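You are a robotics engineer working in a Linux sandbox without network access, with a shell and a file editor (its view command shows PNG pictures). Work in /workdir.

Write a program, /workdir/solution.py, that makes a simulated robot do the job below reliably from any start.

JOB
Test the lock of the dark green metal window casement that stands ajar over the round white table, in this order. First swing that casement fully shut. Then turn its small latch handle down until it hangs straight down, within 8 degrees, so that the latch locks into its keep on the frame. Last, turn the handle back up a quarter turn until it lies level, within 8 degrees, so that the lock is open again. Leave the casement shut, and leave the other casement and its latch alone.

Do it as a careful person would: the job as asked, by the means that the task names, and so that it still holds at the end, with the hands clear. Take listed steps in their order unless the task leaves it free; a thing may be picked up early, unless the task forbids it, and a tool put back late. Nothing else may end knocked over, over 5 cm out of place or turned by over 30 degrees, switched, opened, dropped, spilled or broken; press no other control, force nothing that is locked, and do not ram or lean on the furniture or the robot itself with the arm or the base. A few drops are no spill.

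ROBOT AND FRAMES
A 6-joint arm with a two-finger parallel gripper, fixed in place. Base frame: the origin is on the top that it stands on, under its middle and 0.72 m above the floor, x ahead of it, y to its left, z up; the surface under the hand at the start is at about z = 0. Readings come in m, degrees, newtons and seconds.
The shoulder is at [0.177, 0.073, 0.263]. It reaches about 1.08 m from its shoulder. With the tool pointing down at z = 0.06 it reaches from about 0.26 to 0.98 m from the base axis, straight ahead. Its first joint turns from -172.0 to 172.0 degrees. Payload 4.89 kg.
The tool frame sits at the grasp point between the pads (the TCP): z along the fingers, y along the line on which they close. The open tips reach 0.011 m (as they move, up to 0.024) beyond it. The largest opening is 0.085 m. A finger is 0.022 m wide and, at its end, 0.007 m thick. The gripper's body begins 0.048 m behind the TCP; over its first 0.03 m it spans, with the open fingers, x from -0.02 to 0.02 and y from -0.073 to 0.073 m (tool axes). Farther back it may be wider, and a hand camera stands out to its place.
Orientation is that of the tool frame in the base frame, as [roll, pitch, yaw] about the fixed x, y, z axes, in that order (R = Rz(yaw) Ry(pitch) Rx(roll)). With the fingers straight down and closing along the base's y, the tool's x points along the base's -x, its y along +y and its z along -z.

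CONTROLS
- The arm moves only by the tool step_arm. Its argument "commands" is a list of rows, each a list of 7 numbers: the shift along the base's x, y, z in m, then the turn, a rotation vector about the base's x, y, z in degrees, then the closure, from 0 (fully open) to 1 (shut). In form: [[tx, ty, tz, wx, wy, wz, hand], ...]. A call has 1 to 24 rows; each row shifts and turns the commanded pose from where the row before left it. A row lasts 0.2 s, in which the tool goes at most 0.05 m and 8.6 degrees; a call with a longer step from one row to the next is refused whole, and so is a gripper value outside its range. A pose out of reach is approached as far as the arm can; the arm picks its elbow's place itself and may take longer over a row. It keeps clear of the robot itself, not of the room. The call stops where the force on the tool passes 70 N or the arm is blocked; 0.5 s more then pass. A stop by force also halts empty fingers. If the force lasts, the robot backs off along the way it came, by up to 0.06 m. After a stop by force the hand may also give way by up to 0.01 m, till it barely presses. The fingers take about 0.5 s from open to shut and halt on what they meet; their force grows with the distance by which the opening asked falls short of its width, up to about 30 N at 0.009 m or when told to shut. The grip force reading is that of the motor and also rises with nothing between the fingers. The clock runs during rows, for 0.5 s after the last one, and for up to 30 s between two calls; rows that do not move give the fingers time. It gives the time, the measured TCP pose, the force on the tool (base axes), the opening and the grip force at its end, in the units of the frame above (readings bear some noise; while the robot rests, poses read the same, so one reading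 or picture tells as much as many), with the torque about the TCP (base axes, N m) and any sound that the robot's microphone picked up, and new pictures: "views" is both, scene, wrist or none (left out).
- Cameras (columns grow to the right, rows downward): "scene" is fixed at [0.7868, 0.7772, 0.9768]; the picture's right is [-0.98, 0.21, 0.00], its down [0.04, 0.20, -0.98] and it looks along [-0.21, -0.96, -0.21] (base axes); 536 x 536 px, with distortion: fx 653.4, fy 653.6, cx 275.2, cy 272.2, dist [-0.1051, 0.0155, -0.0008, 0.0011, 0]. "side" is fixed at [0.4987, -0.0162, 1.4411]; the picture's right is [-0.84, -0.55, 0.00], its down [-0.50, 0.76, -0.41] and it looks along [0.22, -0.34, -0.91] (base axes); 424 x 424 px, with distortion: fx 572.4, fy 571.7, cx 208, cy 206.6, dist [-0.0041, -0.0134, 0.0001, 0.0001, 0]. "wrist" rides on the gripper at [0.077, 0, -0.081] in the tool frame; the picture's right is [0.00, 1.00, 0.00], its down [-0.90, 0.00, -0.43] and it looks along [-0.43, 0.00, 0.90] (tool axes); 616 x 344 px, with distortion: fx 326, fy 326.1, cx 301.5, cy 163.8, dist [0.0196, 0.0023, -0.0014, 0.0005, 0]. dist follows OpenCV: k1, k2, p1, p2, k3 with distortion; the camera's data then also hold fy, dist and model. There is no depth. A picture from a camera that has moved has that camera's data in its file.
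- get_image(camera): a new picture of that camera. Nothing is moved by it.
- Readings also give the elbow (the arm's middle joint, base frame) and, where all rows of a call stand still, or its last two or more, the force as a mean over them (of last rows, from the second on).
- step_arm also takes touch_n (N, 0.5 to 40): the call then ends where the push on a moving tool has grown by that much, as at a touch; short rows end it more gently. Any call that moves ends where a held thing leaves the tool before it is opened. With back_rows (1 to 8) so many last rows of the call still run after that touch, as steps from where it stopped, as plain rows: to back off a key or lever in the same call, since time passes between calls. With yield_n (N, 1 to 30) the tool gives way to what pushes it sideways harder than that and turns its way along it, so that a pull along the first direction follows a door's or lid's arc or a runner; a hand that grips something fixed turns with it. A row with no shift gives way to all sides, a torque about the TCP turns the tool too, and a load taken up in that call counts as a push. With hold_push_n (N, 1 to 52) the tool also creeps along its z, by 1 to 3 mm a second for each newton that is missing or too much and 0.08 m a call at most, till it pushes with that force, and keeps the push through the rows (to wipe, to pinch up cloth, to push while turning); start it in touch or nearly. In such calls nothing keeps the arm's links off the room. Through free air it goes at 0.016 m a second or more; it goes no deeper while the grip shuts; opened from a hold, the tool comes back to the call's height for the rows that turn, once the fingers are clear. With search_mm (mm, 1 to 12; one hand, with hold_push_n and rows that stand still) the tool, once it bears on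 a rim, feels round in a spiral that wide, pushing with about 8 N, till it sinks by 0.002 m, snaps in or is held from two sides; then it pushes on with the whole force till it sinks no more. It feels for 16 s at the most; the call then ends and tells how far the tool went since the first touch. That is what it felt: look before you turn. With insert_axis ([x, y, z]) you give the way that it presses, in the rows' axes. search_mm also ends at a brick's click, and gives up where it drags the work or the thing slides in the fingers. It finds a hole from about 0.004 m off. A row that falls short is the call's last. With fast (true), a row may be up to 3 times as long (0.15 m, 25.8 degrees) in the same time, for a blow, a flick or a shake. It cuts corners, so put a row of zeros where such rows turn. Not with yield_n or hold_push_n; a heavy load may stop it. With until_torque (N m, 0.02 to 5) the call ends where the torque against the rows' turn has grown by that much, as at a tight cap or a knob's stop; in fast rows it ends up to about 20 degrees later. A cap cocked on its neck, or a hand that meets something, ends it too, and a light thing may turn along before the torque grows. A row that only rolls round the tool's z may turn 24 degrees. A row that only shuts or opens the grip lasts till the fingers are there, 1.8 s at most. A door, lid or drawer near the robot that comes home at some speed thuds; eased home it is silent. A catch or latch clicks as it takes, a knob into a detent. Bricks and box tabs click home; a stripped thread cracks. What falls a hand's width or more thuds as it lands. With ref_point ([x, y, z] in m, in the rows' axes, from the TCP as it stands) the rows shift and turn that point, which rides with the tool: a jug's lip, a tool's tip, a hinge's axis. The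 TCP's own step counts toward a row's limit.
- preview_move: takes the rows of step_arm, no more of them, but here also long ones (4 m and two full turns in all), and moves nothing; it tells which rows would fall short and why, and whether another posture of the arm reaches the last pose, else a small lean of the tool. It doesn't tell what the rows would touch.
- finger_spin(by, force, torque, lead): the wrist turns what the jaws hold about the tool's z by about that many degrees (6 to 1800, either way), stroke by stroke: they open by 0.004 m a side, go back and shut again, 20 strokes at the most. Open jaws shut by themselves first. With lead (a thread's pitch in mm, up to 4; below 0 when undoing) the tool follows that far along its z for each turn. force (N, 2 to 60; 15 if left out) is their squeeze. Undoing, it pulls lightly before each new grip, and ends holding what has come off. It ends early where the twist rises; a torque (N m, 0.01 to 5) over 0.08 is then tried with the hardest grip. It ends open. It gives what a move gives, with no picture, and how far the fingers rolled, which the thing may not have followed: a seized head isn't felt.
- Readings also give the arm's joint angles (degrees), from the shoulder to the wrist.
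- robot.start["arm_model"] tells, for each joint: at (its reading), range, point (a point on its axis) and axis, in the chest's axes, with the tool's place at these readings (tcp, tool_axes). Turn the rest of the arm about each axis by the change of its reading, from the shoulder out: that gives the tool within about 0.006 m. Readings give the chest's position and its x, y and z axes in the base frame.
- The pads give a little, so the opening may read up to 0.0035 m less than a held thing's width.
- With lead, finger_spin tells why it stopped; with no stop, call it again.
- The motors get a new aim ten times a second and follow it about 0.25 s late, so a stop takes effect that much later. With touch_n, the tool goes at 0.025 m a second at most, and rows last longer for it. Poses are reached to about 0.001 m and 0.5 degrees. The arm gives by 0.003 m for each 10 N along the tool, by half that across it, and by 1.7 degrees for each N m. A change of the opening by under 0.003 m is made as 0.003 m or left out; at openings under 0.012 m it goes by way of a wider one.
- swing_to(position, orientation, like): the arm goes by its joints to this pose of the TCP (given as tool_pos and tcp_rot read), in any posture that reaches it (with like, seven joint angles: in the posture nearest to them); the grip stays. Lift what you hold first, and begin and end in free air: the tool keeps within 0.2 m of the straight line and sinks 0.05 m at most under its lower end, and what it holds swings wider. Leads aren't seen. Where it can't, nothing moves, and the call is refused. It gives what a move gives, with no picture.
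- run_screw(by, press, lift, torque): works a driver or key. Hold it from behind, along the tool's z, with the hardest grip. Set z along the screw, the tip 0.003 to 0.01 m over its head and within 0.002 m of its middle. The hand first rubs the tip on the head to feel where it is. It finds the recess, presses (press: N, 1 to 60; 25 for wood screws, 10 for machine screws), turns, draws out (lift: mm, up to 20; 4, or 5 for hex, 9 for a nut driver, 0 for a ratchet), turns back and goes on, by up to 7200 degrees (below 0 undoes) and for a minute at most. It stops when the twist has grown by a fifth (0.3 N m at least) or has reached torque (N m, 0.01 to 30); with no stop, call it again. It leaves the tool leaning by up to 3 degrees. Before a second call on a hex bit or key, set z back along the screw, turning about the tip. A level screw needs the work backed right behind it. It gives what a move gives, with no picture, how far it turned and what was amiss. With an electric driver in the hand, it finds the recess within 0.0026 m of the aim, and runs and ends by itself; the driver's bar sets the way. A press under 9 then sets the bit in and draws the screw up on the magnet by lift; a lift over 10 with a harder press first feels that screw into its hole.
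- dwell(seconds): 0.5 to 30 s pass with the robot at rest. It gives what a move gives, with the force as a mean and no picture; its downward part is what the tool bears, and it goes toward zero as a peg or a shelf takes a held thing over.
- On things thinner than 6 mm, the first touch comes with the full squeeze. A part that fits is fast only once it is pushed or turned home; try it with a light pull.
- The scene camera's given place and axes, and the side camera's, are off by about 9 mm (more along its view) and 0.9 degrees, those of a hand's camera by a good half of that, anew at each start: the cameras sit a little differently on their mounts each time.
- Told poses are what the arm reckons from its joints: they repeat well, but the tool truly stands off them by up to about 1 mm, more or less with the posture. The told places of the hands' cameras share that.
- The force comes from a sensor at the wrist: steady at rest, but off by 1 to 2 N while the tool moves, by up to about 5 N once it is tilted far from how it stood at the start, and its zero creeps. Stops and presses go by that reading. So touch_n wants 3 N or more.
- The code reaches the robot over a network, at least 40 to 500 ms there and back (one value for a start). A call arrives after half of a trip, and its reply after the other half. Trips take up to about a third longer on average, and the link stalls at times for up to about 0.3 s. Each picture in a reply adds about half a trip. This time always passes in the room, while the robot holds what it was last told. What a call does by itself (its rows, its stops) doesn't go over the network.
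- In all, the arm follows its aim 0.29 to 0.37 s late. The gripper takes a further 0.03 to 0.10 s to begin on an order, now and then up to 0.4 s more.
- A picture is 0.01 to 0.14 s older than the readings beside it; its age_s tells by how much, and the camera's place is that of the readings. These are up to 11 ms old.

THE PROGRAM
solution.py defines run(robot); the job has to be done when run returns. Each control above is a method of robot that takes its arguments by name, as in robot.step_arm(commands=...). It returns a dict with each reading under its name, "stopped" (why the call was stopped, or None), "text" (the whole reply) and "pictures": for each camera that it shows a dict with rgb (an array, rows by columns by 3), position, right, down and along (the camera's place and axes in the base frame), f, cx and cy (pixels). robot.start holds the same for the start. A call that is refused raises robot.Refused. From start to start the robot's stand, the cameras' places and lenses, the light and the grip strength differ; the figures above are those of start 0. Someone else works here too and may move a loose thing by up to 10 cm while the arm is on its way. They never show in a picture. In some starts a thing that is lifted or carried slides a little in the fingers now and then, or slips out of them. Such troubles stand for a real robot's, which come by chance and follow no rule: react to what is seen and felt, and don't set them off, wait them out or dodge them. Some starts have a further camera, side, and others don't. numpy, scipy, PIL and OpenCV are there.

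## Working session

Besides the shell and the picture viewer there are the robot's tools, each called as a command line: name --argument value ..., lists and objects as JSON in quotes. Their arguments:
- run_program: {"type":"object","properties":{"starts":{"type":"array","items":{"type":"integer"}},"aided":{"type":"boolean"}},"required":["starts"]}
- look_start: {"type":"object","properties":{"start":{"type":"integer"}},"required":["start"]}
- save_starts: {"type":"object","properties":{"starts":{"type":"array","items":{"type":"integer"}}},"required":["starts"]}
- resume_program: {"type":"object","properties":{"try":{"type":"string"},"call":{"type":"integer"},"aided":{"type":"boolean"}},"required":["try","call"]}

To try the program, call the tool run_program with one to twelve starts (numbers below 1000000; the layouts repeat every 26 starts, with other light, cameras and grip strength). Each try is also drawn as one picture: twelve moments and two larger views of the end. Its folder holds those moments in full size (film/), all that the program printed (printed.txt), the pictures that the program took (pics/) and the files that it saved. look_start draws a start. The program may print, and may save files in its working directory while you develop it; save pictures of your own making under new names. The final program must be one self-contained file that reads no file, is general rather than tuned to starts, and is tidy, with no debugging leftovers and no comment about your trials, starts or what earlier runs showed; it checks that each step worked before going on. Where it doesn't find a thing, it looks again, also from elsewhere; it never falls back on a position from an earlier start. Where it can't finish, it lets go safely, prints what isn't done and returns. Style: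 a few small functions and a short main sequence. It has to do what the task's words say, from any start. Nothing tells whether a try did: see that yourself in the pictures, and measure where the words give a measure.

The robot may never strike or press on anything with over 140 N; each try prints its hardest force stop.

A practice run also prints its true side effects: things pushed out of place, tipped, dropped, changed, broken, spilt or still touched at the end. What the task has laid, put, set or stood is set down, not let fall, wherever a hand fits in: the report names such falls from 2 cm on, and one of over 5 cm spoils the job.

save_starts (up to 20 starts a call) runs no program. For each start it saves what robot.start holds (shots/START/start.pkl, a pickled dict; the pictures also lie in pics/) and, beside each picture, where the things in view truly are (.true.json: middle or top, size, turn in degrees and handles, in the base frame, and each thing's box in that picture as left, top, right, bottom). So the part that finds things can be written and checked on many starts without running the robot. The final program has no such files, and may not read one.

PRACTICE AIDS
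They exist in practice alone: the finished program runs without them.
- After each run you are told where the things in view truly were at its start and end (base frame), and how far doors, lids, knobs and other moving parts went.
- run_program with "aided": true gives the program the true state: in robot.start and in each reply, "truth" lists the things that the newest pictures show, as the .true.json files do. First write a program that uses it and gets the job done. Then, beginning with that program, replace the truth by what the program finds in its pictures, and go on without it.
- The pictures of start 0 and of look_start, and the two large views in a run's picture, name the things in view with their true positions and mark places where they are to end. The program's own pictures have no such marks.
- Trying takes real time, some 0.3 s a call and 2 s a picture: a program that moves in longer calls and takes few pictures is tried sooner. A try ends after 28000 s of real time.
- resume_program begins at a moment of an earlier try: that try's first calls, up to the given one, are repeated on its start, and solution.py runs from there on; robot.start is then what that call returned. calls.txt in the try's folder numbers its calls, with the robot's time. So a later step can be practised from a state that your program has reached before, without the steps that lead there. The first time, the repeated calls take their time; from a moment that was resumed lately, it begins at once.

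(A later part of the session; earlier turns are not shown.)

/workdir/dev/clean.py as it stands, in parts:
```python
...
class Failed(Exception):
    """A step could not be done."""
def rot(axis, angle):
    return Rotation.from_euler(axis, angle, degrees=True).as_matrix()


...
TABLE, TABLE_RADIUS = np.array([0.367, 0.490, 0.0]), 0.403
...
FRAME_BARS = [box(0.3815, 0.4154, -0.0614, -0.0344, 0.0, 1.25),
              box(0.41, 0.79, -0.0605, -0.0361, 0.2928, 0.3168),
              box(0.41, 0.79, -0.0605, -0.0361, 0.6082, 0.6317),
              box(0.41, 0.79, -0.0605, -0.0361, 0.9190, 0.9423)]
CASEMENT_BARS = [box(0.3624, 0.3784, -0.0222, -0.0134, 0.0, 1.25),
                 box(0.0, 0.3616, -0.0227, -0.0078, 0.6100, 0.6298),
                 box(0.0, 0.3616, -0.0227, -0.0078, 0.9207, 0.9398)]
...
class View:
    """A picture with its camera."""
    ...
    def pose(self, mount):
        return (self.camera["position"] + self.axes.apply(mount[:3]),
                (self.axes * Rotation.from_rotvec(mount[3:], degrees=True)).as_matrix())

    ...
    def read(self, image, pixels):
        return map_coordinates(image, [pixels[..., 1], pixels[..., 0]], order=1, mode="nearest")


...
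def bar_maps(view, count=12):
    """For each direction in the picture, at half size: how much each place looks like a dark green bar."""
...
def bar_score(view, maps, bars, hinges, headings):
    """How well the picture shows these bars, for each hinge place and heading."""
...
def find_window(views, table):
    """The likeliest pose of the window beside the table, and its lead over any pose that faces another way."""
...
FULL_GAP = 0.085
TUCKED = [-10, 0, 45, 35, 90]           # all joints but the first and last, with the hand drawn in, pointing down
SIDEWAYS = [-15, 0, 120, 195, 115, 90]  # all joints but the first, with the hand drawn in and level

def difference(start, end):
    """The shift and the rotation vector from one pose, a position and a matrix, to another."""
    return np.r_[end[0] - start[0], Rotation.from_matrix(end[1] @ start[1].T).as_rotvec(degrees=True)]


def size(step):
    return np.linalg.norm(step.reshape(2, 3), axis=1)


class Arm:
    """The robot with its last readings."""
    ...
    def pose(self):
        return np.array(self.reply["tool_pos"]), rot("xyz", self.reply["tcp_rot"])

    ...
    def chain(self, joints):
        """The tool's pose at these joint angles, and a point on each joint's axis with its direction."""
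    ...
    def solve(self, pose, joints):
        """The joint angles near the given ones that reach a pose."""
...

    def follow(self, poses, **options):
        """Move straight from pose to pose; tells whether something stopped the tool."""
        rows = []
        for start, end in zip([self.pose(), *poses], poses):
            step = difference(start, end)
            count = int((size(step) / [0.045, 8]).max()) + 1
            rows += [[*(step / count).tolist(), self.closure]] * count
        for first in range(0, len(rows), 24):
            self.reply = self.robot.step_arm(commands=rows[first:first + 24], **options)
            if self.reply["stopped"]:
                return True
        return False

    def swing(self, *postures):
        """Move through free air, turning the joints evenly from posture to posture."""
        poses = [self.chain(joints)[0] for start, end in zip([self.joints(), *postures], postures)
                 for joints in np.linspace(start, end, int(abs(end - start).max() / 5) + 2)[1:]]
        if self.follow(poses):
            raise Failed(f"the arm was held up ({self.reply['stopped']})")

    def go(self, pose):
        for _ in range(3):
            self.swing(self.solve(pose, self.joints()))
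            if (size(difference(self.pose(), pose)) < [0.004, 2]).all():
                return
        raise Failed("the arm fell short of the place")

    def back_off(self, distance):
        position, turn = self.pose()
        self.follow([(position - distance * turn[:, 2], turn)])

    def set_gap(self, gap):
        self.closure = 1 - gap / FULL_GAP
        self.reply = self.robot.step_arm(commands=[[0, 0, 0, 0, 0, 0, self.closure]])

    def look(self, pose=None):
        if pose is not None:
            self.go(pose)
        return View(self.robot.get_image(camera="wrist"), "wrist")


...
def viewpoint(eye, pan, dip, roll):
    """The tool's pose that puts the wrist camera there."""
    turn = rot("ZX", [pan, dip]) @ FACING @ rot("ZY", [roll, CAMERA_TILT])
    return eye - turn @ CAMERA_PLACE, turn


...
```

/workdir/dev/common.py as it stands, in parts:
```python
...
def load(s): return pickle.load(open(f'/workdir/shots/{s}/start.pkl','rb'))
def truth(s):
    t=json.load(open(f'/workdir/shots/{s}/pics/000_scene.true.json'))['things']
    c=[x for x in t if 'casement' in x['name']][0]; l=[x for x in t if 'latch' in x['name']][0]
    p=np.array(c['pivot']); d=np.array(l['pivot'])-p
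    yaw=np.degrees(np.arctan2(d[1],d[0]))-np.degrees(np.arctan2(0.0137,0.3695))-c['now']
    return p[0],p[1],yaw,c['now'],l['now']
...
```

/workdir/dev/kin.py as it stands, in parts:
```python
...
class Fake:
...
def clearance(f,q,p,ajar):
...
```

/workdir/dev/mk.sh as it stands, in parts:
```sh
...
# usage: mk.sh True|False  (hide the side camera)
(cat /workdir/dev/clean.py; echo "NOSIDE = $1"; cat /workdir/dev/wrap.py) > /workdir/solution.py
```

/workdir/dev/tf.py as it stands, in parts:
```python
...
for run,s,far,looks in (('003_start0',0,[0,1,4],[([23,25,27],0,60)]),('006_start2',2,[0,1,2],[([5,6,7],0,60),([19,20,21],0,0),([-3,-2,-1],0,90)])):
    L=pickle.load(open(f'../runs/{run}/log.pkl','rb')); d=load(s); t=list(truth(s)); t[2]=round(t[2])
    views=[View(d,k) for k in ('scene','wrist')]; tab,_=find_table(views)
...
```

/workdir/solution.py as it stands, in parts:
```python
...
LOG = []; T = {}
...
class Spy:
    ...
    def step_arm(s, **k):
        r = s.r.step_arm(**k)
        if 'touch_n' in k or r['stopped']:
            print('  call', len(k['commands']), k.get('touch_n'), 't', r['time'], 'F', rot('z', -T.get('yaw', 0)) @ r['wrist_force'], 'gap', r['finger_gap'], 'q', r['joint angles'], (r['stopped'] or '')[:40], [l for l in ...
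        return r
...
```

```bash
cd /workdir; cat dev/clean.py > solution.py; cat >> solution.py <<'E'

def run(robot):
    arm = Arm(robot)
    postures = [np.r_[arm.joints()[0], TUCKED, arm.joints()[-1]], np.r_[7, TUCKED, 45]]
    poses = [arm.chain(joints)[0] for start, end in zip([arm.joints(), *postures], postures)
             for joints in np.linspace(start, end, int(abs(end - start).max() / 5) + 2)[1:]]
    rows = []
    for start, end in zip([arm.pose(), *poses], poses):
        step = difference(start, end); count = int((size(step) / [0.045, 8]).max()) + 1
        rows += [[*(step / count).tolist(), 0]] * count
    print(np.round(rows[:24], 4))
    print(robot.preview_move(commands=rows[:24])['text'])
    r = robot.step_arm(commands=rows[:24]); print(r['text'])
    for q in postures:
        p, R = arm.chain(q)[0]
        r = robot.swing_to(position=p.tolist(), orientation=Rotation.from_matrix(R).as_euler('xyz', degrees=True).tolist(), like=q.tolist()); print(q, r['text'])
E
cd dev; cat > v1.py <<'E'
import sys; sys.path.insert(0,'/workdir/dev')
import pickle,cv2,numpy as np
L=pickle.load(open(sys.argv[1]+'/log.pkl','rb')); idx=eval(sys.argv[2])
ims=[L[i]['pic']['rgb'][...,::-1] for i in idx]
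while len(ims)%2: ims.append(0*ims[0])
cv2.imwrite('/workdir/pics/v.png',np.vstack([np.hstack(ims[i:i+2]) for i in range(0,len(ims),2)]))
E
python3 v1.py ../runs/007_start216789 "[0,1,2,3,4,5]"
```

```text
(no output)
```

run_program --starts '[41]' --aided true

```text
start 41: the program crashed; ended at 2 s after 3 calls; force stops 0; side effects: none; picture: runs/008_start41/film.png
truly, at the start (base frame, m): near window casement middle [0.609, -0.347, 0.629], turned to 19.8 degrees (shut 0.0, open 50.0); near window latch middle [0.751, -0.252, 0.599], turned to 60.0 degrees (shut 0.0, open 90.0)
truly, at the end (base frame, m): near window casement middle [0.609, -0.347, 0.629], turned to 19.8 degrees (shut 0.0, open 50.0); near window latch middle [0.751, -0.252, 0.599], turned to 60.0 degrees (shut 0.0, open 90.0)
truly, parts that move: near window casement turns from 0 (shut) to 50 (open) degrees: 19.8 at the start, 19.8 to 19.8 on the way, 19.8 at the end; near window latch turns from 0 (shut) to 90 (open) degrees: 60 at the start, 60 to 60 on the way, 60 at the end
   0.0000e+00]
 [ 1.2800e-02  1.1800e-02 -0.0000e+00  3.0000e-04 -4.0000e-04 -1.4112e+00
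   0.0000e+00]
 [ 1.2000e-02  1.2600e-02 -0.0000e+00  3.0000e-04 -4.0000e-04 -1.4112e+00
   0.0000e+00]
 [ 1.1200e-02  1.3300e-02 -0.0000e+00  3.0000e-04 -4.0000e-04 -1.4112e+00
   0.0000e+00]
 [ 1.0400e-02  1.3900e-02 -0.0000e+00  3.0000e-04 -4.0000e-04 -1.4112e+00
   0.0000e+00]
 [ 9.5000e-03  1.4600e-02 -0.0000e+00  4.0000e-04 -3.0000e-04 -1.4112e+00
   0.0000e+00]
 [ 8.6000e-03  1.5100e-02 -0.0000e+00  4.0000e-04 -3.0000e-04 -1.4112e+00
   0.0000e+00]
 [ 7.7000e-03  1.5600e-02 -0.0000e+00  4.0000e-04 -3.0000e-04 -1.4112e+00
   0.0000e+00]
 [ 6.7000e-03  1.6000e-02 -0.0000e+00  4.0000e-04 -3.0000e-04 -1.4112e+00
   0.0000e+00]
 [ 5.7000e-03  1.6400e-02 -0.0000e+00  4.0000e-04 -2.0000e-04 -1.4112e+00
   0.0000e+00]
 [ 4.7000e-03  1.6700e-02 -0.0000e+00  4.0000e-04 -2.0000e-04 -1.4112e+00
   0.0000e+00]
 [ 3.7000e-03  1.7000e-02 -0.0000e+00  5.0000e-04 -2.0000e-04 -1.4112e+00
   0.0000e+00]
 [ 2.6000e-03  1.7200e-02 -0.0000e+00  5.0000e-04 -2.0000e-04 -1.4112e+00
   0.0000e+00]]
would fall short: row 5, 6, 7, 8, 9 (row 5: the arm would meet the robot's body; short by 0.009 m and 0.0 degrees; another posture of the arm reaches the last pose)
time: 2.0
tool_pos: [0.2065, -0.2919, 0.7984]
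tcp_rot: [-179.8, 0.1, -179.9]
wrist_force: [0.2, -0.3, 0.4]
wrist_torque: [0.04, 0.03, 0.01]
finger_gap: 0.0852
gripper_force: 0.1
joint angles: [-87.6, 3.5, 0.0, 22.3, 26.0, 89.9, -87.7]
elbow: [0.0681, -0.0261, 0.6869]
out of reach, approached as far as the arm can: row 5 (row 5: the arm would meet the robot's body; short by 0.009 m and 0.0 degrees)
joints allow a turn about the tool's z of: [0.0, -80.0]
chest position: [-0.0001, 0.0001, 0.2629]
chest axes: [[1.0, 0.0, 0.0], [0.0, 1.0, 0.0], [0.0, 0.0, 1.0]]
Traceback (most recent call last):
  File "solution.py", line 547, in run
    r = robot.swing_to(position=p.tolist(), orientation=Rotation.from_matrix(R).as_euler('xyz', degrees=True).tolist(), like=q.tolist()); print(q, r['text'])
Refused: it found no way there; nothing moved
```

View /workdir/pics/v.png

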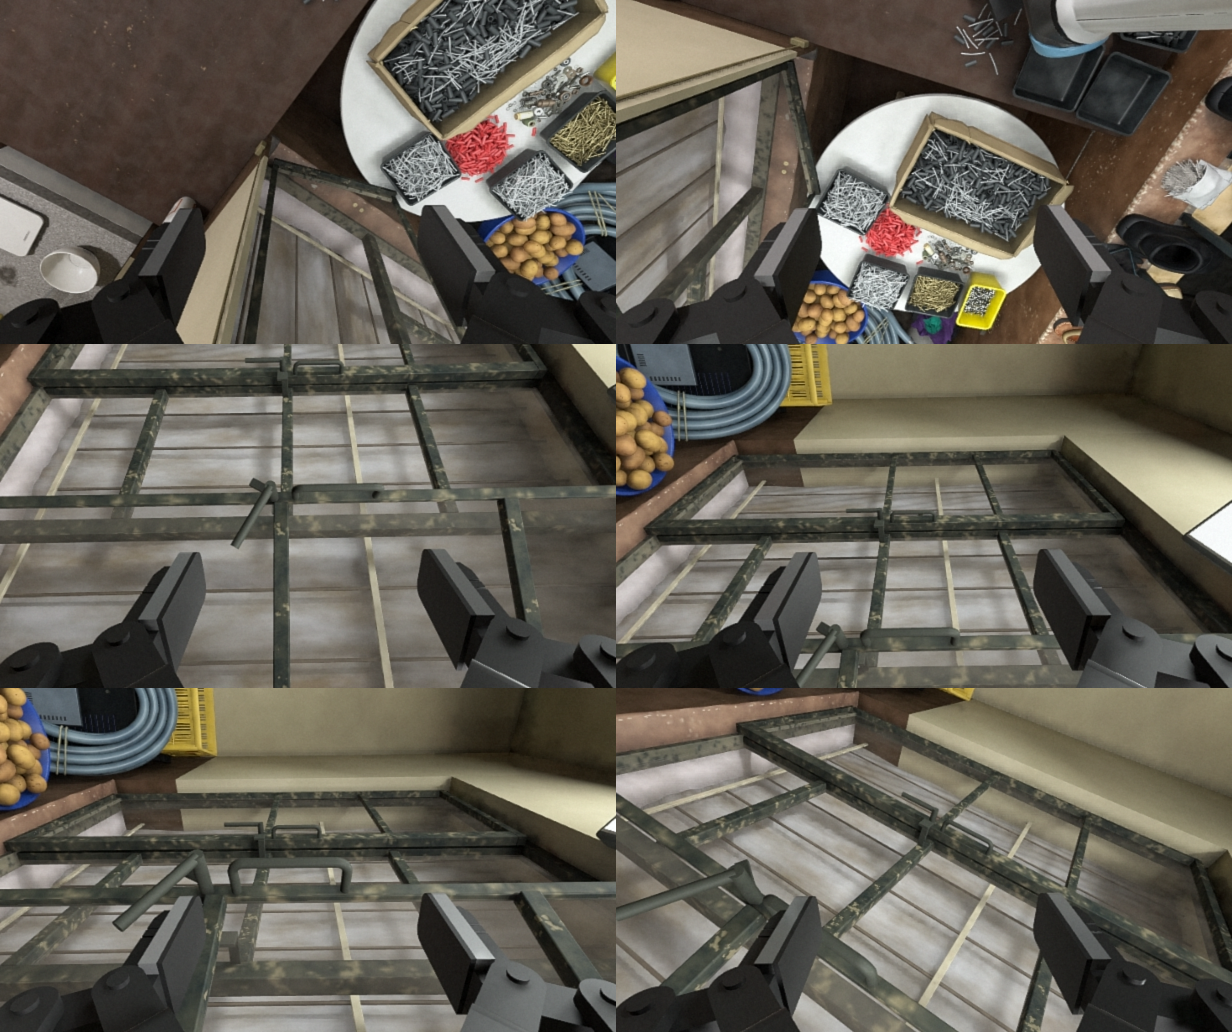

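```bash
cd /workdir/dev; cp clean.py ../solution.py; cat > r1.py <<'E'
import sys,os,time,pickle; sys.path.insert(0,'/workdir')
from solution import *
from common import load,truth
np.set_printoptions(precision=2,suppress=True,linewidth=200)
V=lambda e:View({'pictures':{'wrist':e['pic']}},'wrist')
for run,s in (('007_start216789',216789),('007_start28',28)):
    L=pickle.load(open(f'../runs/{run}/log.pkl','rb')); d=load(s); t=list(truth(s)); t[2]=round(t[2])
    views=[View(d,k) for k in ('scene','wrist')]+[V(e) for e in L[:4]]
    tab=rot('z',t[2])@TABLE+[t[0],t[1],0]
    st,lead=find_window(views[:5],tab); print(st[:5]-[t[0],t[1],0,t[2],0],lead)
    for v in views:
        m=bar_maps(v); row=[]
        for h,hd,aj in ((np.array([t[0],t[1],0]),t[2],t[3]),(st[:3],st[3],st[4])):
            row+=[np.array([bar_score(v,m,[b],h[None],np.array([hd+a]))[0] for bars,a in ((FRAME_BARS,0),(CASEMENT_BARS,aj)) for b in bars])]
        print('  true',row[0],'%.2f'%row[0].sum(),'found',row[1],'%.2f'%row[1].sum())
    print('first look only',find_window(views[4:5],tab)[0][:5]-[t[0],t[1],0,t[2],0],find_window(views[4:5],tab)[1])
    m=bar_maps(views[4]); cv2.imwrite(f'/workdir/pics/m{s}.png',np.vstack([cv2.resize(np.clip((m.max(0)+.2)*255,0,255),(616,344))[...,None].repeat(3,2),views[4].rgb[...,::-1]]))
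cv2.imwrite('/workdir/pics/v.png',np.hstack([cv2.imread(f'/workdir/pics/m{s}.png') for s in (216789,28)]))
E
python3 r1.py
```

```text
[ 0.35  0.14  0.   36.   35.  ] 0.10747275599842032
  true [ 0.08  0.    0.    0.    0.06 -0.   -0.02] 0.11 found [ 0.    0.    0.    0.    0.36  0.02 -0.04] 0.33
  true [0. 0. 0. 0. 0. 0. 0.] 0.00 found [0. 0. 0. 0. 0. 0. 0.] 0.00
  true [0.06 0.   0.   0.   0.01 0.   0.  ] 0.07 found [0. 0. 0. 0. 0. 0. 0.] 0.00
  true [-0.    0.    0.    0.   -0.01  0.    0.  ] -0.01 found [ 0.    0.    0.    0.   -0.02  0.    0.  ] -0.02
  true [-0.16  0.19  0.26  0.2   0.61  0.22  0.  ] 1.33 found [ 0.97  0.    0.    0.    1.05  0.26 -0.09] 2.18
  true [ 0.    0.    0.19  0.1  -0.    0.    0.  ] 0.29 found [ 0.86 -0.06 -0.01 -0.08  0.81 -0.03  0.  ] 1.49
first look only [0.1  0.01 0.   6.   2.5 ] 0.02273548235324574
[0.07 0.01 0.   6.   5.  ] 1.2715532115692834
  true [ 0.19  0.    0.    0.    0.34  0.05 -0.01] 0.57 found [-0.02  0.    0.    0.    0.44  0.01 -0.06] 0.38
  true [ 0.  0.  0.  0. -0.  0.  0.] -0.00 found [0. 0. 0. 0. 0. 0. 0.] 0.00
  true [-0.    0.    0.    0.    0.01  0.    0.  ] 0.01 found [0. 0. 0. 0. 0. 0. 0.] 0.00
  true [0.03 0.   0.   0.   0.   0.   0.  ] 0.03 found [ 0.02  0.    0.    0.   -0.04  0.    0.  ] -0.02
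  true [-0.16  0.22  0.23  0.21  0.82  0.35  0.06] 1.73 found [ 0.71  0.23  0.23  0.2   0.6   0.32 -0.02] 2.28
  true [0.19 0.13 0.15 0.1  0.55 0.43 0.11] 1.66 found [-0.29  0.16  0.13  0.09 -0.32  0.4  -0.05] 0.12
first look only [0.1  0.02 0.   7.5  0.  ] 1.0410687178234492[ WARN:0@12.360] global loadsave.cpp:1063 imwrite_ Unsupported depth image for selected encoder is fallbacked to CV_8U.
```

View /workdir/pics/v.png

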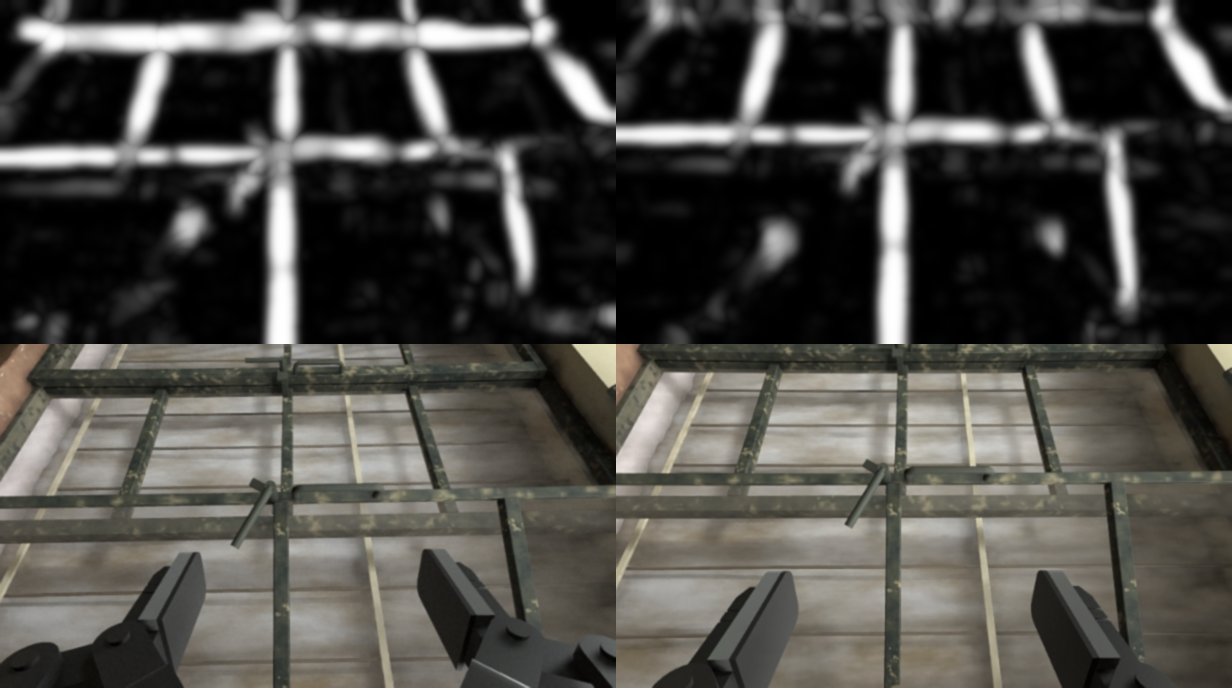

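```bash
cd /workdir; cat dev/clean.py > solution.py; cat >> solution.py <<'E'

def run(robot):
    arm = Arm(robot); q0 = arm.joints(); print(q0, robot.start['text'])
    def pv(tag, *postures):
        n = 24 // len(postures)
        qs = [joints for start, end in zip([q0, *postures], postures) for joints in np.linspace(start, end, n + 1)[1:]]
        poses = [arm.chain(q)[0] for q in qs]
        rows = [[*difference(a, b).tolist(), 0] for a, b in zip([arm.pose(), *poses], poses)]
        try: t = robot.preview_move(commands=rows)['text']
        except robot.Refused as e: t = str(e)
        print(tag, '->', t[:150])
    pv('roll0', np.r_[q0[:6], 0])
    pv('tuck', np.r_[q0[0], TUCKED, q0[6]])
    pv('tuck+roll', np.r_[q0[0], TUCKED, 0])
    pv('roll,tuck', np.r_[q0[:6], 0], np.r_[q0[0], TUCKED, 0])
    pv('pan', np.r_[20, q0[1:]])
    pv('pan+roll', np.r_[20, q0[1:6], 0])
    pv('pan+roll45', np.r_[20, q0[1:6], 45])
    pv('pan+roll,tuck', np.r_[20, q0[1:6], 0], np.r_[20, TUCKED, 0])
    pv('pan+roll+tuck', np.r_[20, TUCKED, 0])
    for j1 in (-110, -60, 0, 60, 110):
        for j7 in (-90, -45, 0, 45, 90):
            pv(f'j1 {j1} j7 {j7}', np.r_[0, q0[1:6], 0], np.r_[0, TUCKED, 0], np.r_[j1, TUCKED, 0], np.r_[j1, TUCKED, j7])
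E
```

```text
(no output)
```

run_program --starts '[41,19,216789]' --aided true

```text
start 41: the program ran to its end; ended at 7 s after 34 calls; force stops 0; side effects: none; picture: runs/009_start41/film.png
truly, at the start (base frame, m): near window casement middle [0.609, -0.347, 0.629], turned to 19.8 degrees (shut 0.0, open 50.0); near window latch middle [0.751, -0.252, 0.599], turned to 60.0 degrees (shut 0.0, open 90.0)
truly, at the end (base frame, m): near window casement middle [0.609, -0.347, 0.629], turned to 19.8 degrees (shut 0.0, open 50.0); near window latch middle [0.751, -0.252, 0.599], turned to 60.0 degrees (shut 0.0, open 90.0)
truly, parts that move: near window casement turns from 0 (shut) to 50 (open) degrees: 19.8 at the start, 19.8 to 19.8 on the way, 19.8 at the end; near window latch turns from 0 (shut) to 90 (open) degrees: 60 at the start, 60 to 60 on the way, 60 at the end
2
gripper_force: 0.2
joint angles: [-87.6, 15.5, 0.0, 2.2, 17.9, 89.9, -87.7]
elbow: [0.072, -0.113, 0.6731]
chest position: [-0.0001, 0.0001, 0.2629]
chest axes: [[1.0, 0.0, 0.0], [0.0, 1.0, 0.0], [0.0, 0.0, 1.0]]
roll0 -> every row is in reach
tuck -> would fall short: row 12, 13, 14, 15, 16, 17, 18, 19, 20, 21, 22, 23, 24 (row 12: the arm would meet the robot's body; short by 0.004 m and 0.0 degree
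tuck+roll -> would fall short: row 12, 13, 14, 15, 16, 17, 18, 19, 20, 21, 22, 23, 24 (row 12: the arm would meet the robot's body; short by 0.004 m and 4.0 degree
roll,tuck -> would fall short: row 18, 19, 20, 21, 22, 23, 24 (row 18: the arm would meet the robot's body; short by 0.005 m and 0.0 degrees; another posture of th
pan -> every row is in reach
pan+roll -> every row is in reach
pan+roll45 -> every row is in reach
pan+roll,tuck -> every row is in reach
pan+roll+tuck -> every row is in reach
j1 -110 j7 -90 -> would fall short: row 17, 18, 19, 20, 21, 22, 23, 24 (row 17: the arm would meet the robot's body; short by 0.037 m and 7.0 degrees; no clear posture 
j1 -110 j7 -45 -> would fall short: row 17, 18, 19, 20, 21, 22, 23, 24 (row 17: the arm would meet the robot's body; short by 0.037 m and 7.0 degrees; no clear posture 
j1 -110 j7 0 -> would fall short: row 17, 18, 19, 20, 21, 22, 23, 24 (row 17: the arm would meet the robot's body; short by 0.037 m and 7.0 degrees; no clear posture 
j1 -110 j7 45 -> would fall short: row 17, 18, 19, 20, 21, 22, 23, 24 (row 17: the arm would meet the robot's body; short by 0.037 m and 7.0 degrees; no clear posture 
j1 -110 j7 90 -> would fall short: row 17, 18, 19, 20, 21, 22, 23, 24 (row 17: the arm would meet the robot's body; short by 0.037 m and 7.0 degrees; no clear posture 
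j1 -60 j7 -90 -> every row is in reach
j1 -60 j7 -45 -> every row is in reach
j1 -60 j7 0 -> every row is in reach
j1 -60 j7 45 -> every row is in reach
j1 -60 j7 90 -> every row is in reach
j1 0 j7 -90 -> every row is in reach
j1 0 j7 -45 -> every row is in reach
j1 0 j7 0 -> every row is in reach
j1 0 j7 45 -> every row is in reach
j1 0 j7 90 -> every row is in reach
j1 60 j7 -90 -> every row is in reach
j1 60 j7 -45 -> every row is in reach
j1 60 j7 0 -> every row is in reach
j1 60 j7 45 -> every row is in reach
j1 60 j7 90 -> every row is in reach
j1 110 j7 -90 -> every row is in reach
j1 110 j7 -45 -> every row is in reach
j1 110 j7 0 -> every row is in reach
j1 110 j7 45 -> every row is in reach
j1 110 j7 90 -> every row is in reach

start 19: the program ran to its end; ended at 4 s after 34 calls; force stops 0; side effects: none; picture: runs/009_start19/film.png
truly, at the start (base frame, m): near window casement middle [0.711, 0.15, 0.629], turned to 19.8 degrees (shut 0.0, open 50.0); near window latch middle [0.744, 0.317, 0.599], turned to 60.0 degrees (shut 0.0, open 90.0)
truly, at the end (base frame, m): near window casement middle [0.711, 0.15, 0.629], turned to 19.8 degrees (shut 0.0, open 50.0); near window latch middle [0.744, 0.317, 0.599], turned to 60.0 degrees (shut 0.0, open 90.0)
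truly, parts that move: near window casement turns from 0 (shut) to 50 (open) degrees: 19.8 at the start, 19.8 to 19.8 on the way, 19.8 at the end; near window latch turns from 0 (shut) to 90 (open) degrees: 60 at the start, 60 to 60 on the way, 60 at the end
[45.3 15.5  0.   2.3 18.  90.  45.3] time: 0.0
tool_pos: [0.1998, 0.332, 0.8039]
tcp_rot: [179.9, 0.1, 180.0]
wrist_force: [0.0, 0.0, 0.0]
wrist_torque: [0.0, 0.0, 0.0]
finger_gap: 0.0851
gripper_force: 0.1
joint angles: [45.3, 15.5, 0.0, 2.3, 18.0, 90.0, 45.3]
elbow: [0.1349, 0.0858, 0.6719]
chest position: [0.0001, -0.0001, 0.2631]
chest axes: [[1.0, 0.0, 0.0], [0.0, 1.0, 0.0], [0.0, 0.0, 1.0]]
roll0 -> every row is in reach
tuck -> every row is in reach
tuck+roll -> every row is in reach
roll,tuck -> every row is in reach
pan -> every row is in reach
pan+roll -> every row is in reach
pan+roll45 -> every row is in reach
pan+roll,tuck -> every row is in reach
pan+roll+tuck -> every row is in reach
j1 -110 j7 -90 -> would fall short: row 17, 18, 19, 20, 21, 22, 23, 24 (row 17: the arm would meet the robot's body; short by 0.049 m and 10.0 degrees; no clear posture
j1 -110 j7 -45 -> would fall short: row 17, 18, 19, 20, 21, 22, 23, 24 (row 17: the arm would meet the robot's body; short by 0.049 m and 10.0 degrees; no clear posture
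j1 -110 j7 0 -> would fall short: row 17, 18, 19, 20, 21, 22, 23, 24 (row 17: the arm would meet the robot's body; short by 0.049 m and 10.0 degrees; no clear posture
j1 -110 j7 45 -> would fall short: row 17, 18, 19, 20, 21, 22, 23, 24 (row 17: the arm would meet the robot's body; short by 0.049 m and 10.0 degrees; no clear posture
j1 -110 j7 90 -> would fall short: row 17, 18, 19, 20, 21, 22, 23, 24 (row 17: the arm would meet the robot's body; short by 0.049 m and 10.0 degrees; no clear posture
j1 -60 j7 -90 -> every row is in reach
j1 -60 j7 -45 -> every row is in reach
j1 -60 j7 0 -> every row is in reach
j1 -60 j7 45 -> every row is in reach
j1 -60 j7 90 -> every row is in reach
j1 0 j7 -90 -> every row is in reach
j1 0 j7 -45 -> every row is in reach
j1 0 j7 0 -> every row is in reach
j1 0 j7 45 -> every row is in reach
j1 0 j7 90 -> every row is in reach
j1 60 j7 -90 -> every row is in reach
j1 60 j7 -45 -> every row is in reach
j1 60 j7 0 -> every row is in reach
j1 60 j7 45 -> every row is in reach
j1 60 j7 90 -> every row is in reach
j1 110 j7 -90 -> every row is in reach
j1 110 j7 -45 -> every row is in reach
j1 110 j7 0 -> every row is in reach
j1 110 j7 45 -> every row is in reach
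j1 110 j7 90 -> every row is in reach

start 216789: the program ran to its end; ended at 5 s after 34 calls; force stops 0; side effects: none; picture: runs/009_start216789/film.png
truly, at the start (base frame, m): near window casement middle [0.711, 0.15, 0.629], turned to 19.8 degrees (shut 0.0, open 50.0); near window latch middle [0.744, 0.317, 0.599], turned to 60.0 degrees (shut 0.0, open 90.0)
truly, at the end (base frame, m): near window casement middle [0.711, 0.15, 0.629], turned to 19.8 degrees (shut 0.0, open 50.0); near window latch middle [0.744, 0.317, 0.599], turned to 60.0 degrees (shut 0.0, open 90.0)
truly, parts that move: near window casement turns from 0 (shut) to 50 (open) degrees: 19.8 at the start, 19.8 to 19.8 on the way, 19.8 at the end; near window latch turns from 0 (shut) to 90 (open) degrees: 60 at the start, 60 to 60 on the way, 60 at the end
[ -7.3 -10.3   0.   86.6  76.2  90.   -7.3] time: 0.0
tool_pos: [0.4784, 0.0816, 0.5322]
tcp_rot: [180.0, 0.0, -180.0]
wrist_force: [0.0, 0.0, 0.0]
wrist_torque: [0.0, 0.0, 0.0]
finger_gap: 0.0851
gripper_force: 0.0
joint angles: [-7.3, -10.3, 0.0, 86.6, 76.2, 90.0, -7.3]
elbow: [-0.0149, 0.0169, 0.6811]
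chest position: [-0.0, 0.0, 0.263]
chest axes: [[1.0, 0.0, 0.0], [0.0, 1.0, 0.0], [0.0, 0.0, 1.0]]
roll0 -> every row is in reach
tuck -> every row is in reach
tuck+roll -> every row is in reach
roll,tuck -> every row is in reach
pan -> every row is in reach
pan+roll -> every row is in reach
pan+roll45 -> every row is in reach
pan+roll,tuck -> every row is in reach
pan+roll+tuck -> every row is in reach
j1 -110 j7 -90 -> would fall short: row 17, 18, 19, 20, 21, 22, 23, 24 (row 17: the arm would meet the robot's body; short by 0.025 m and 5.0 degrees; no clear posture 
j1 -110 j7 -45 -> would fall short: row 17, 18, 19, 20, 21, 22, 23, 24 (row 17: the arm would meet the robot's body; short by 0.025 m and 5.0 degrees; no clear posture 
j1 -110 j7 0 -> would fall short: row 17, 18, 19, 20, 21, 22, 23, 24 (row 17: the arm would meet the robot's body; short by 0.025 m and 5.0 degrees; no clear posture 
j1 -110 j7 45 -> would fall short: row 17, 18, 19, 20, 21, 22, 23, 24 (row 17: the arm would meet the robot's body; short by 0.025 m and 5.0 degrees; no clear posture 
j1 -110 j7 90 -> would fall short: row 17, 18, 19, 20, 21, 22, 23, 24 (row 17: the arm would meet the robot's body; short by 0.025 m and 5.0 degrees; no clear posture 
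j1 -60 j7 -90 -> every row is in reach
j1 -60 j7 -45 -> every row is in reach
j1 -60 j7 0 -> every row is in reach
j1 -60 j7 45 -> every row is in reach
j1 -60 j7 90 -> every row is in reach
j1 0 j7 -90 -> every row is in reach
j1 0 j7 -45 -> every row is in reach
j1 0 j7 0 -> every row is in reach
j1 0 j7 45 -> every row is in reach
j1 0 j7 90 -> every row is in reach
j1 60 j7 -90 -> every row is in reach
j1 60 j7 -45 -> every row is in reach
j1 60 j7 0 -> every row is in reach
j1 60 j7 45 -> every row is in reach
j1 60 j7 90 -> every row is in reach
j1 110 j7 -90 -> every row is in reach
j1 110 j7 -45 -> every row is in reach
j1 110 j7 0 -> every row is in reach
j1 110 j7 45 -> every row is in reach
j1 110 j7 90 -> every row is in reach
```

```bash
cd /workdir; python3 - <<'E'
p='/workdir/dev/clean.py'; s=open(p).read()
s=s.replace('''TUCKED = [-10, 0, 45, 35, 90]           # all joints but the first and last, with the hand drawn in, pointing down
''','''RAISED = [10, 0, 12, 22, 90]            # all joints but the first and last, with the hand drawn in, pointing down
''')
a=s.index("    def follow(self"); b=s.index("    def back_off(")
s=s[:a]+'''    def follow(self, poses, **options):
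        """Move straight from pose to pose; gives the reason if the tool does not get through."""
        track = [self.pose()]
        for end in poses:
            start, step = track[-1], difference(track[-1], end)
            for share in np.linspace(0, 1, int((size(step) / [0.045, 8]).max()) + 2)[1:]:
                track.append((start[0] + share * step[:3],
                              Rotation.from_rotvec(share * step[3:], degrees=True).as_matrix() @ start[1]))
        for first in range(0, len(track) - 1, 24):
            leg = track[first:first + 25]
            rows = [[*difference(start, end).tolist(), self.closure] for start, end in zip(leg, leg[1:])]
            self.reply = self.robot.step_arm(commands=rows, **options)
            if self.reply["stopped"] or (size(difference(self.pose(), leg[-1])) > [0.007, 3]).any():
                return self.reply["stopped"] or "it fell short"
        return None

    def swing(self, *postures):
        """Move through free air, turning the joints evenly from posture to posture."""
        poses = [self.chain(joints)[0] for start, end in zip([self.joints(), *postures], postures)
                 for joints in np.linspace(start, end, int(abs(end - start).max() / 5) + 2)[1:]]
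        hitch = self.follow(poses)
        if hitch:
            raise Failed(f"the arm was held up ({hitch})")

    def go(self, pose):
        self.swing(self.solve(pose, self.joints()))

    def face(self, bearing):
        """Draw the hand in and up, then turn the whole arm to that bearing."""
        joints = self.joints()
        self.swing(np.r_[joints[0], RAISED, joints[-1]], np.r_[bearing, RAISED, 0])

'''+s[b:]
s=s.replace("self.closure = 1 - gap / FULL_GAP","self.closure = max(0.0, 1 - gap / FULL_GAP)")
open(p,'w').write(s)
E
cat dev/clean.py > solution.py; cat >> solution.py <<'E'

import pickle
def run(robot):
    arm = Arm(robot); LOG = []
    t = robot.start['truth']
    c = [x for x in t if x['name'] == 'near window casement'][0]; l = [x for x in t if x['name'] == 'near window latch'][0]
    p = np.array(c['pivot']); d = np.array(l['pivot']) - p
    yaw = round((np.degrees(np.arctan2(d[1], d[0])) - np.degrees(np.arctan2(0.0137, 0.3695)) - c['now']) / 45) * 45
    T = dict(h=np.array([p[0], p[1], 0]), yaw=yaw, ajar=c['now'], lever=l['now'])
    table = T['h'] + rot('z', yaw) @ TABLE + np.r_[np.random.uniform(-.025, .025, 2), 0]
    def snap(v): LOG.append(dict(pic=v.camera, T=T, table=table)); print(arm.joints(), arm.reply['time'])
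    try:
        for b in (0, 55):
            arm.face(b); snap(arm.look())
        ahead = np.degrees(np.arctan2(table[1], table[0]))
        arm.face(ahead); arm.swing(np.r_[ahead, SIDEWAYS])
        for eye, pan, dip, roll in (((-0.32, 0.0, 0.65), 27, 0, 0), ((-0.13, -0.01, 0.74), 12, 15, -30), ((-0.20, -0.04, 0.60), 22, 0, 55)):
            snap(arm.look(viewpoint(table + rot('z', ahead) @ eye, ahead + pan, dip, roll)))
    finally:
        pickle.dump(LOG, open('log.pkl', 'wb')); pickle.dump({'pictures': robot.start['pictures']}, open('start.pkl', 'wb'))
E
cd dev; cat > s5.py <<'E'
from kin import *
for n in sorted(map(int,os.listdir('/workdir/shots'))):
    f=Fake(n); arm=Arm(f); table=rot('z',f.t[2])@TABLE+[f.t[0],f.t[1],0]+[.02,-.02,0]
    for b in (0,55,-55,110): arm.face(b)
    k=len(f.log)
    ahead = np.degrees(np.arctan2(table[1], table[0]))
    arm.face(ahead); arm.swing(np.r_[ahead, SIDEWAYS]); k2=len(f.log)
    for eye, pan, dip, roll in (((-0.32, 0.0, 0.65), 27, 0, 0), ((-0.13, -0.01, 0.74), 12, 15, -30), ((-0.20, -0.04, 0.60), 22, 0, 55)):
        arm.go(viewpoint(table + rot('z', ahead) @ eye, ahead + pan, dip, roll))
    c=np.array([clearance(f,*l[1:4]) for l in f.log]); Q=np.array([l[1] for l in f.log])
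    if n in (0,1,2,15,32,40,41,216789): print(n,'%.3f %.3f %.3f %.3f'%(c[0],c[:k].min(),c[k:k2].min(),c[k2:].min()),Q.min(0).round(),Q.max(0).round())
E
python3 s5.py
```

```text
0 0.090 0.090 0.315 0.128 [-58. -21.   0.  12.  22.  90. -58.] [110.  23.   0. 127. 247. 129. 126.]
1 0.308 0.084 0.306 0.141 [-55. -20.   0.   8.  20.  90.   0.] [110.  23.   0. 127. 249. 133. 123.]
2 0.130 0.123 0.325 0.150 [-55. -20.   0.  12.  22.  90. -37.] [110.  23.   0. 127. 249. 132. 123.]
15 0.336 0.118 0.315 0.128 [-55. -21.   0.  12.  22.  90.   0.] [110.  23.   0. 127. 247. 129. 126.]
32 0.065 0.065 0.315 0.128 [-68. -21.   0.  12.  22.  90. -68.] [110.  23.   0. 127. 247. 129. 126.]
40 0.098 0.094 0.325 0.150 [-55. -20.   0.  12.  22.  90. -11.] [110.  23.   0. 127. 249. 132. 123.]
41 0.102 0.065 0.315 0.128 [-88. -21.   0.   7.  20.  90. -88.] [110.  23.   0. 127. 247. 129. 126.]
216789 0.058 0.056 0.305 0.141 [-55. -20.   0.  12.  22.  90.  -7.] [110.  23.   0. 127. 249. 133. 123.]
```

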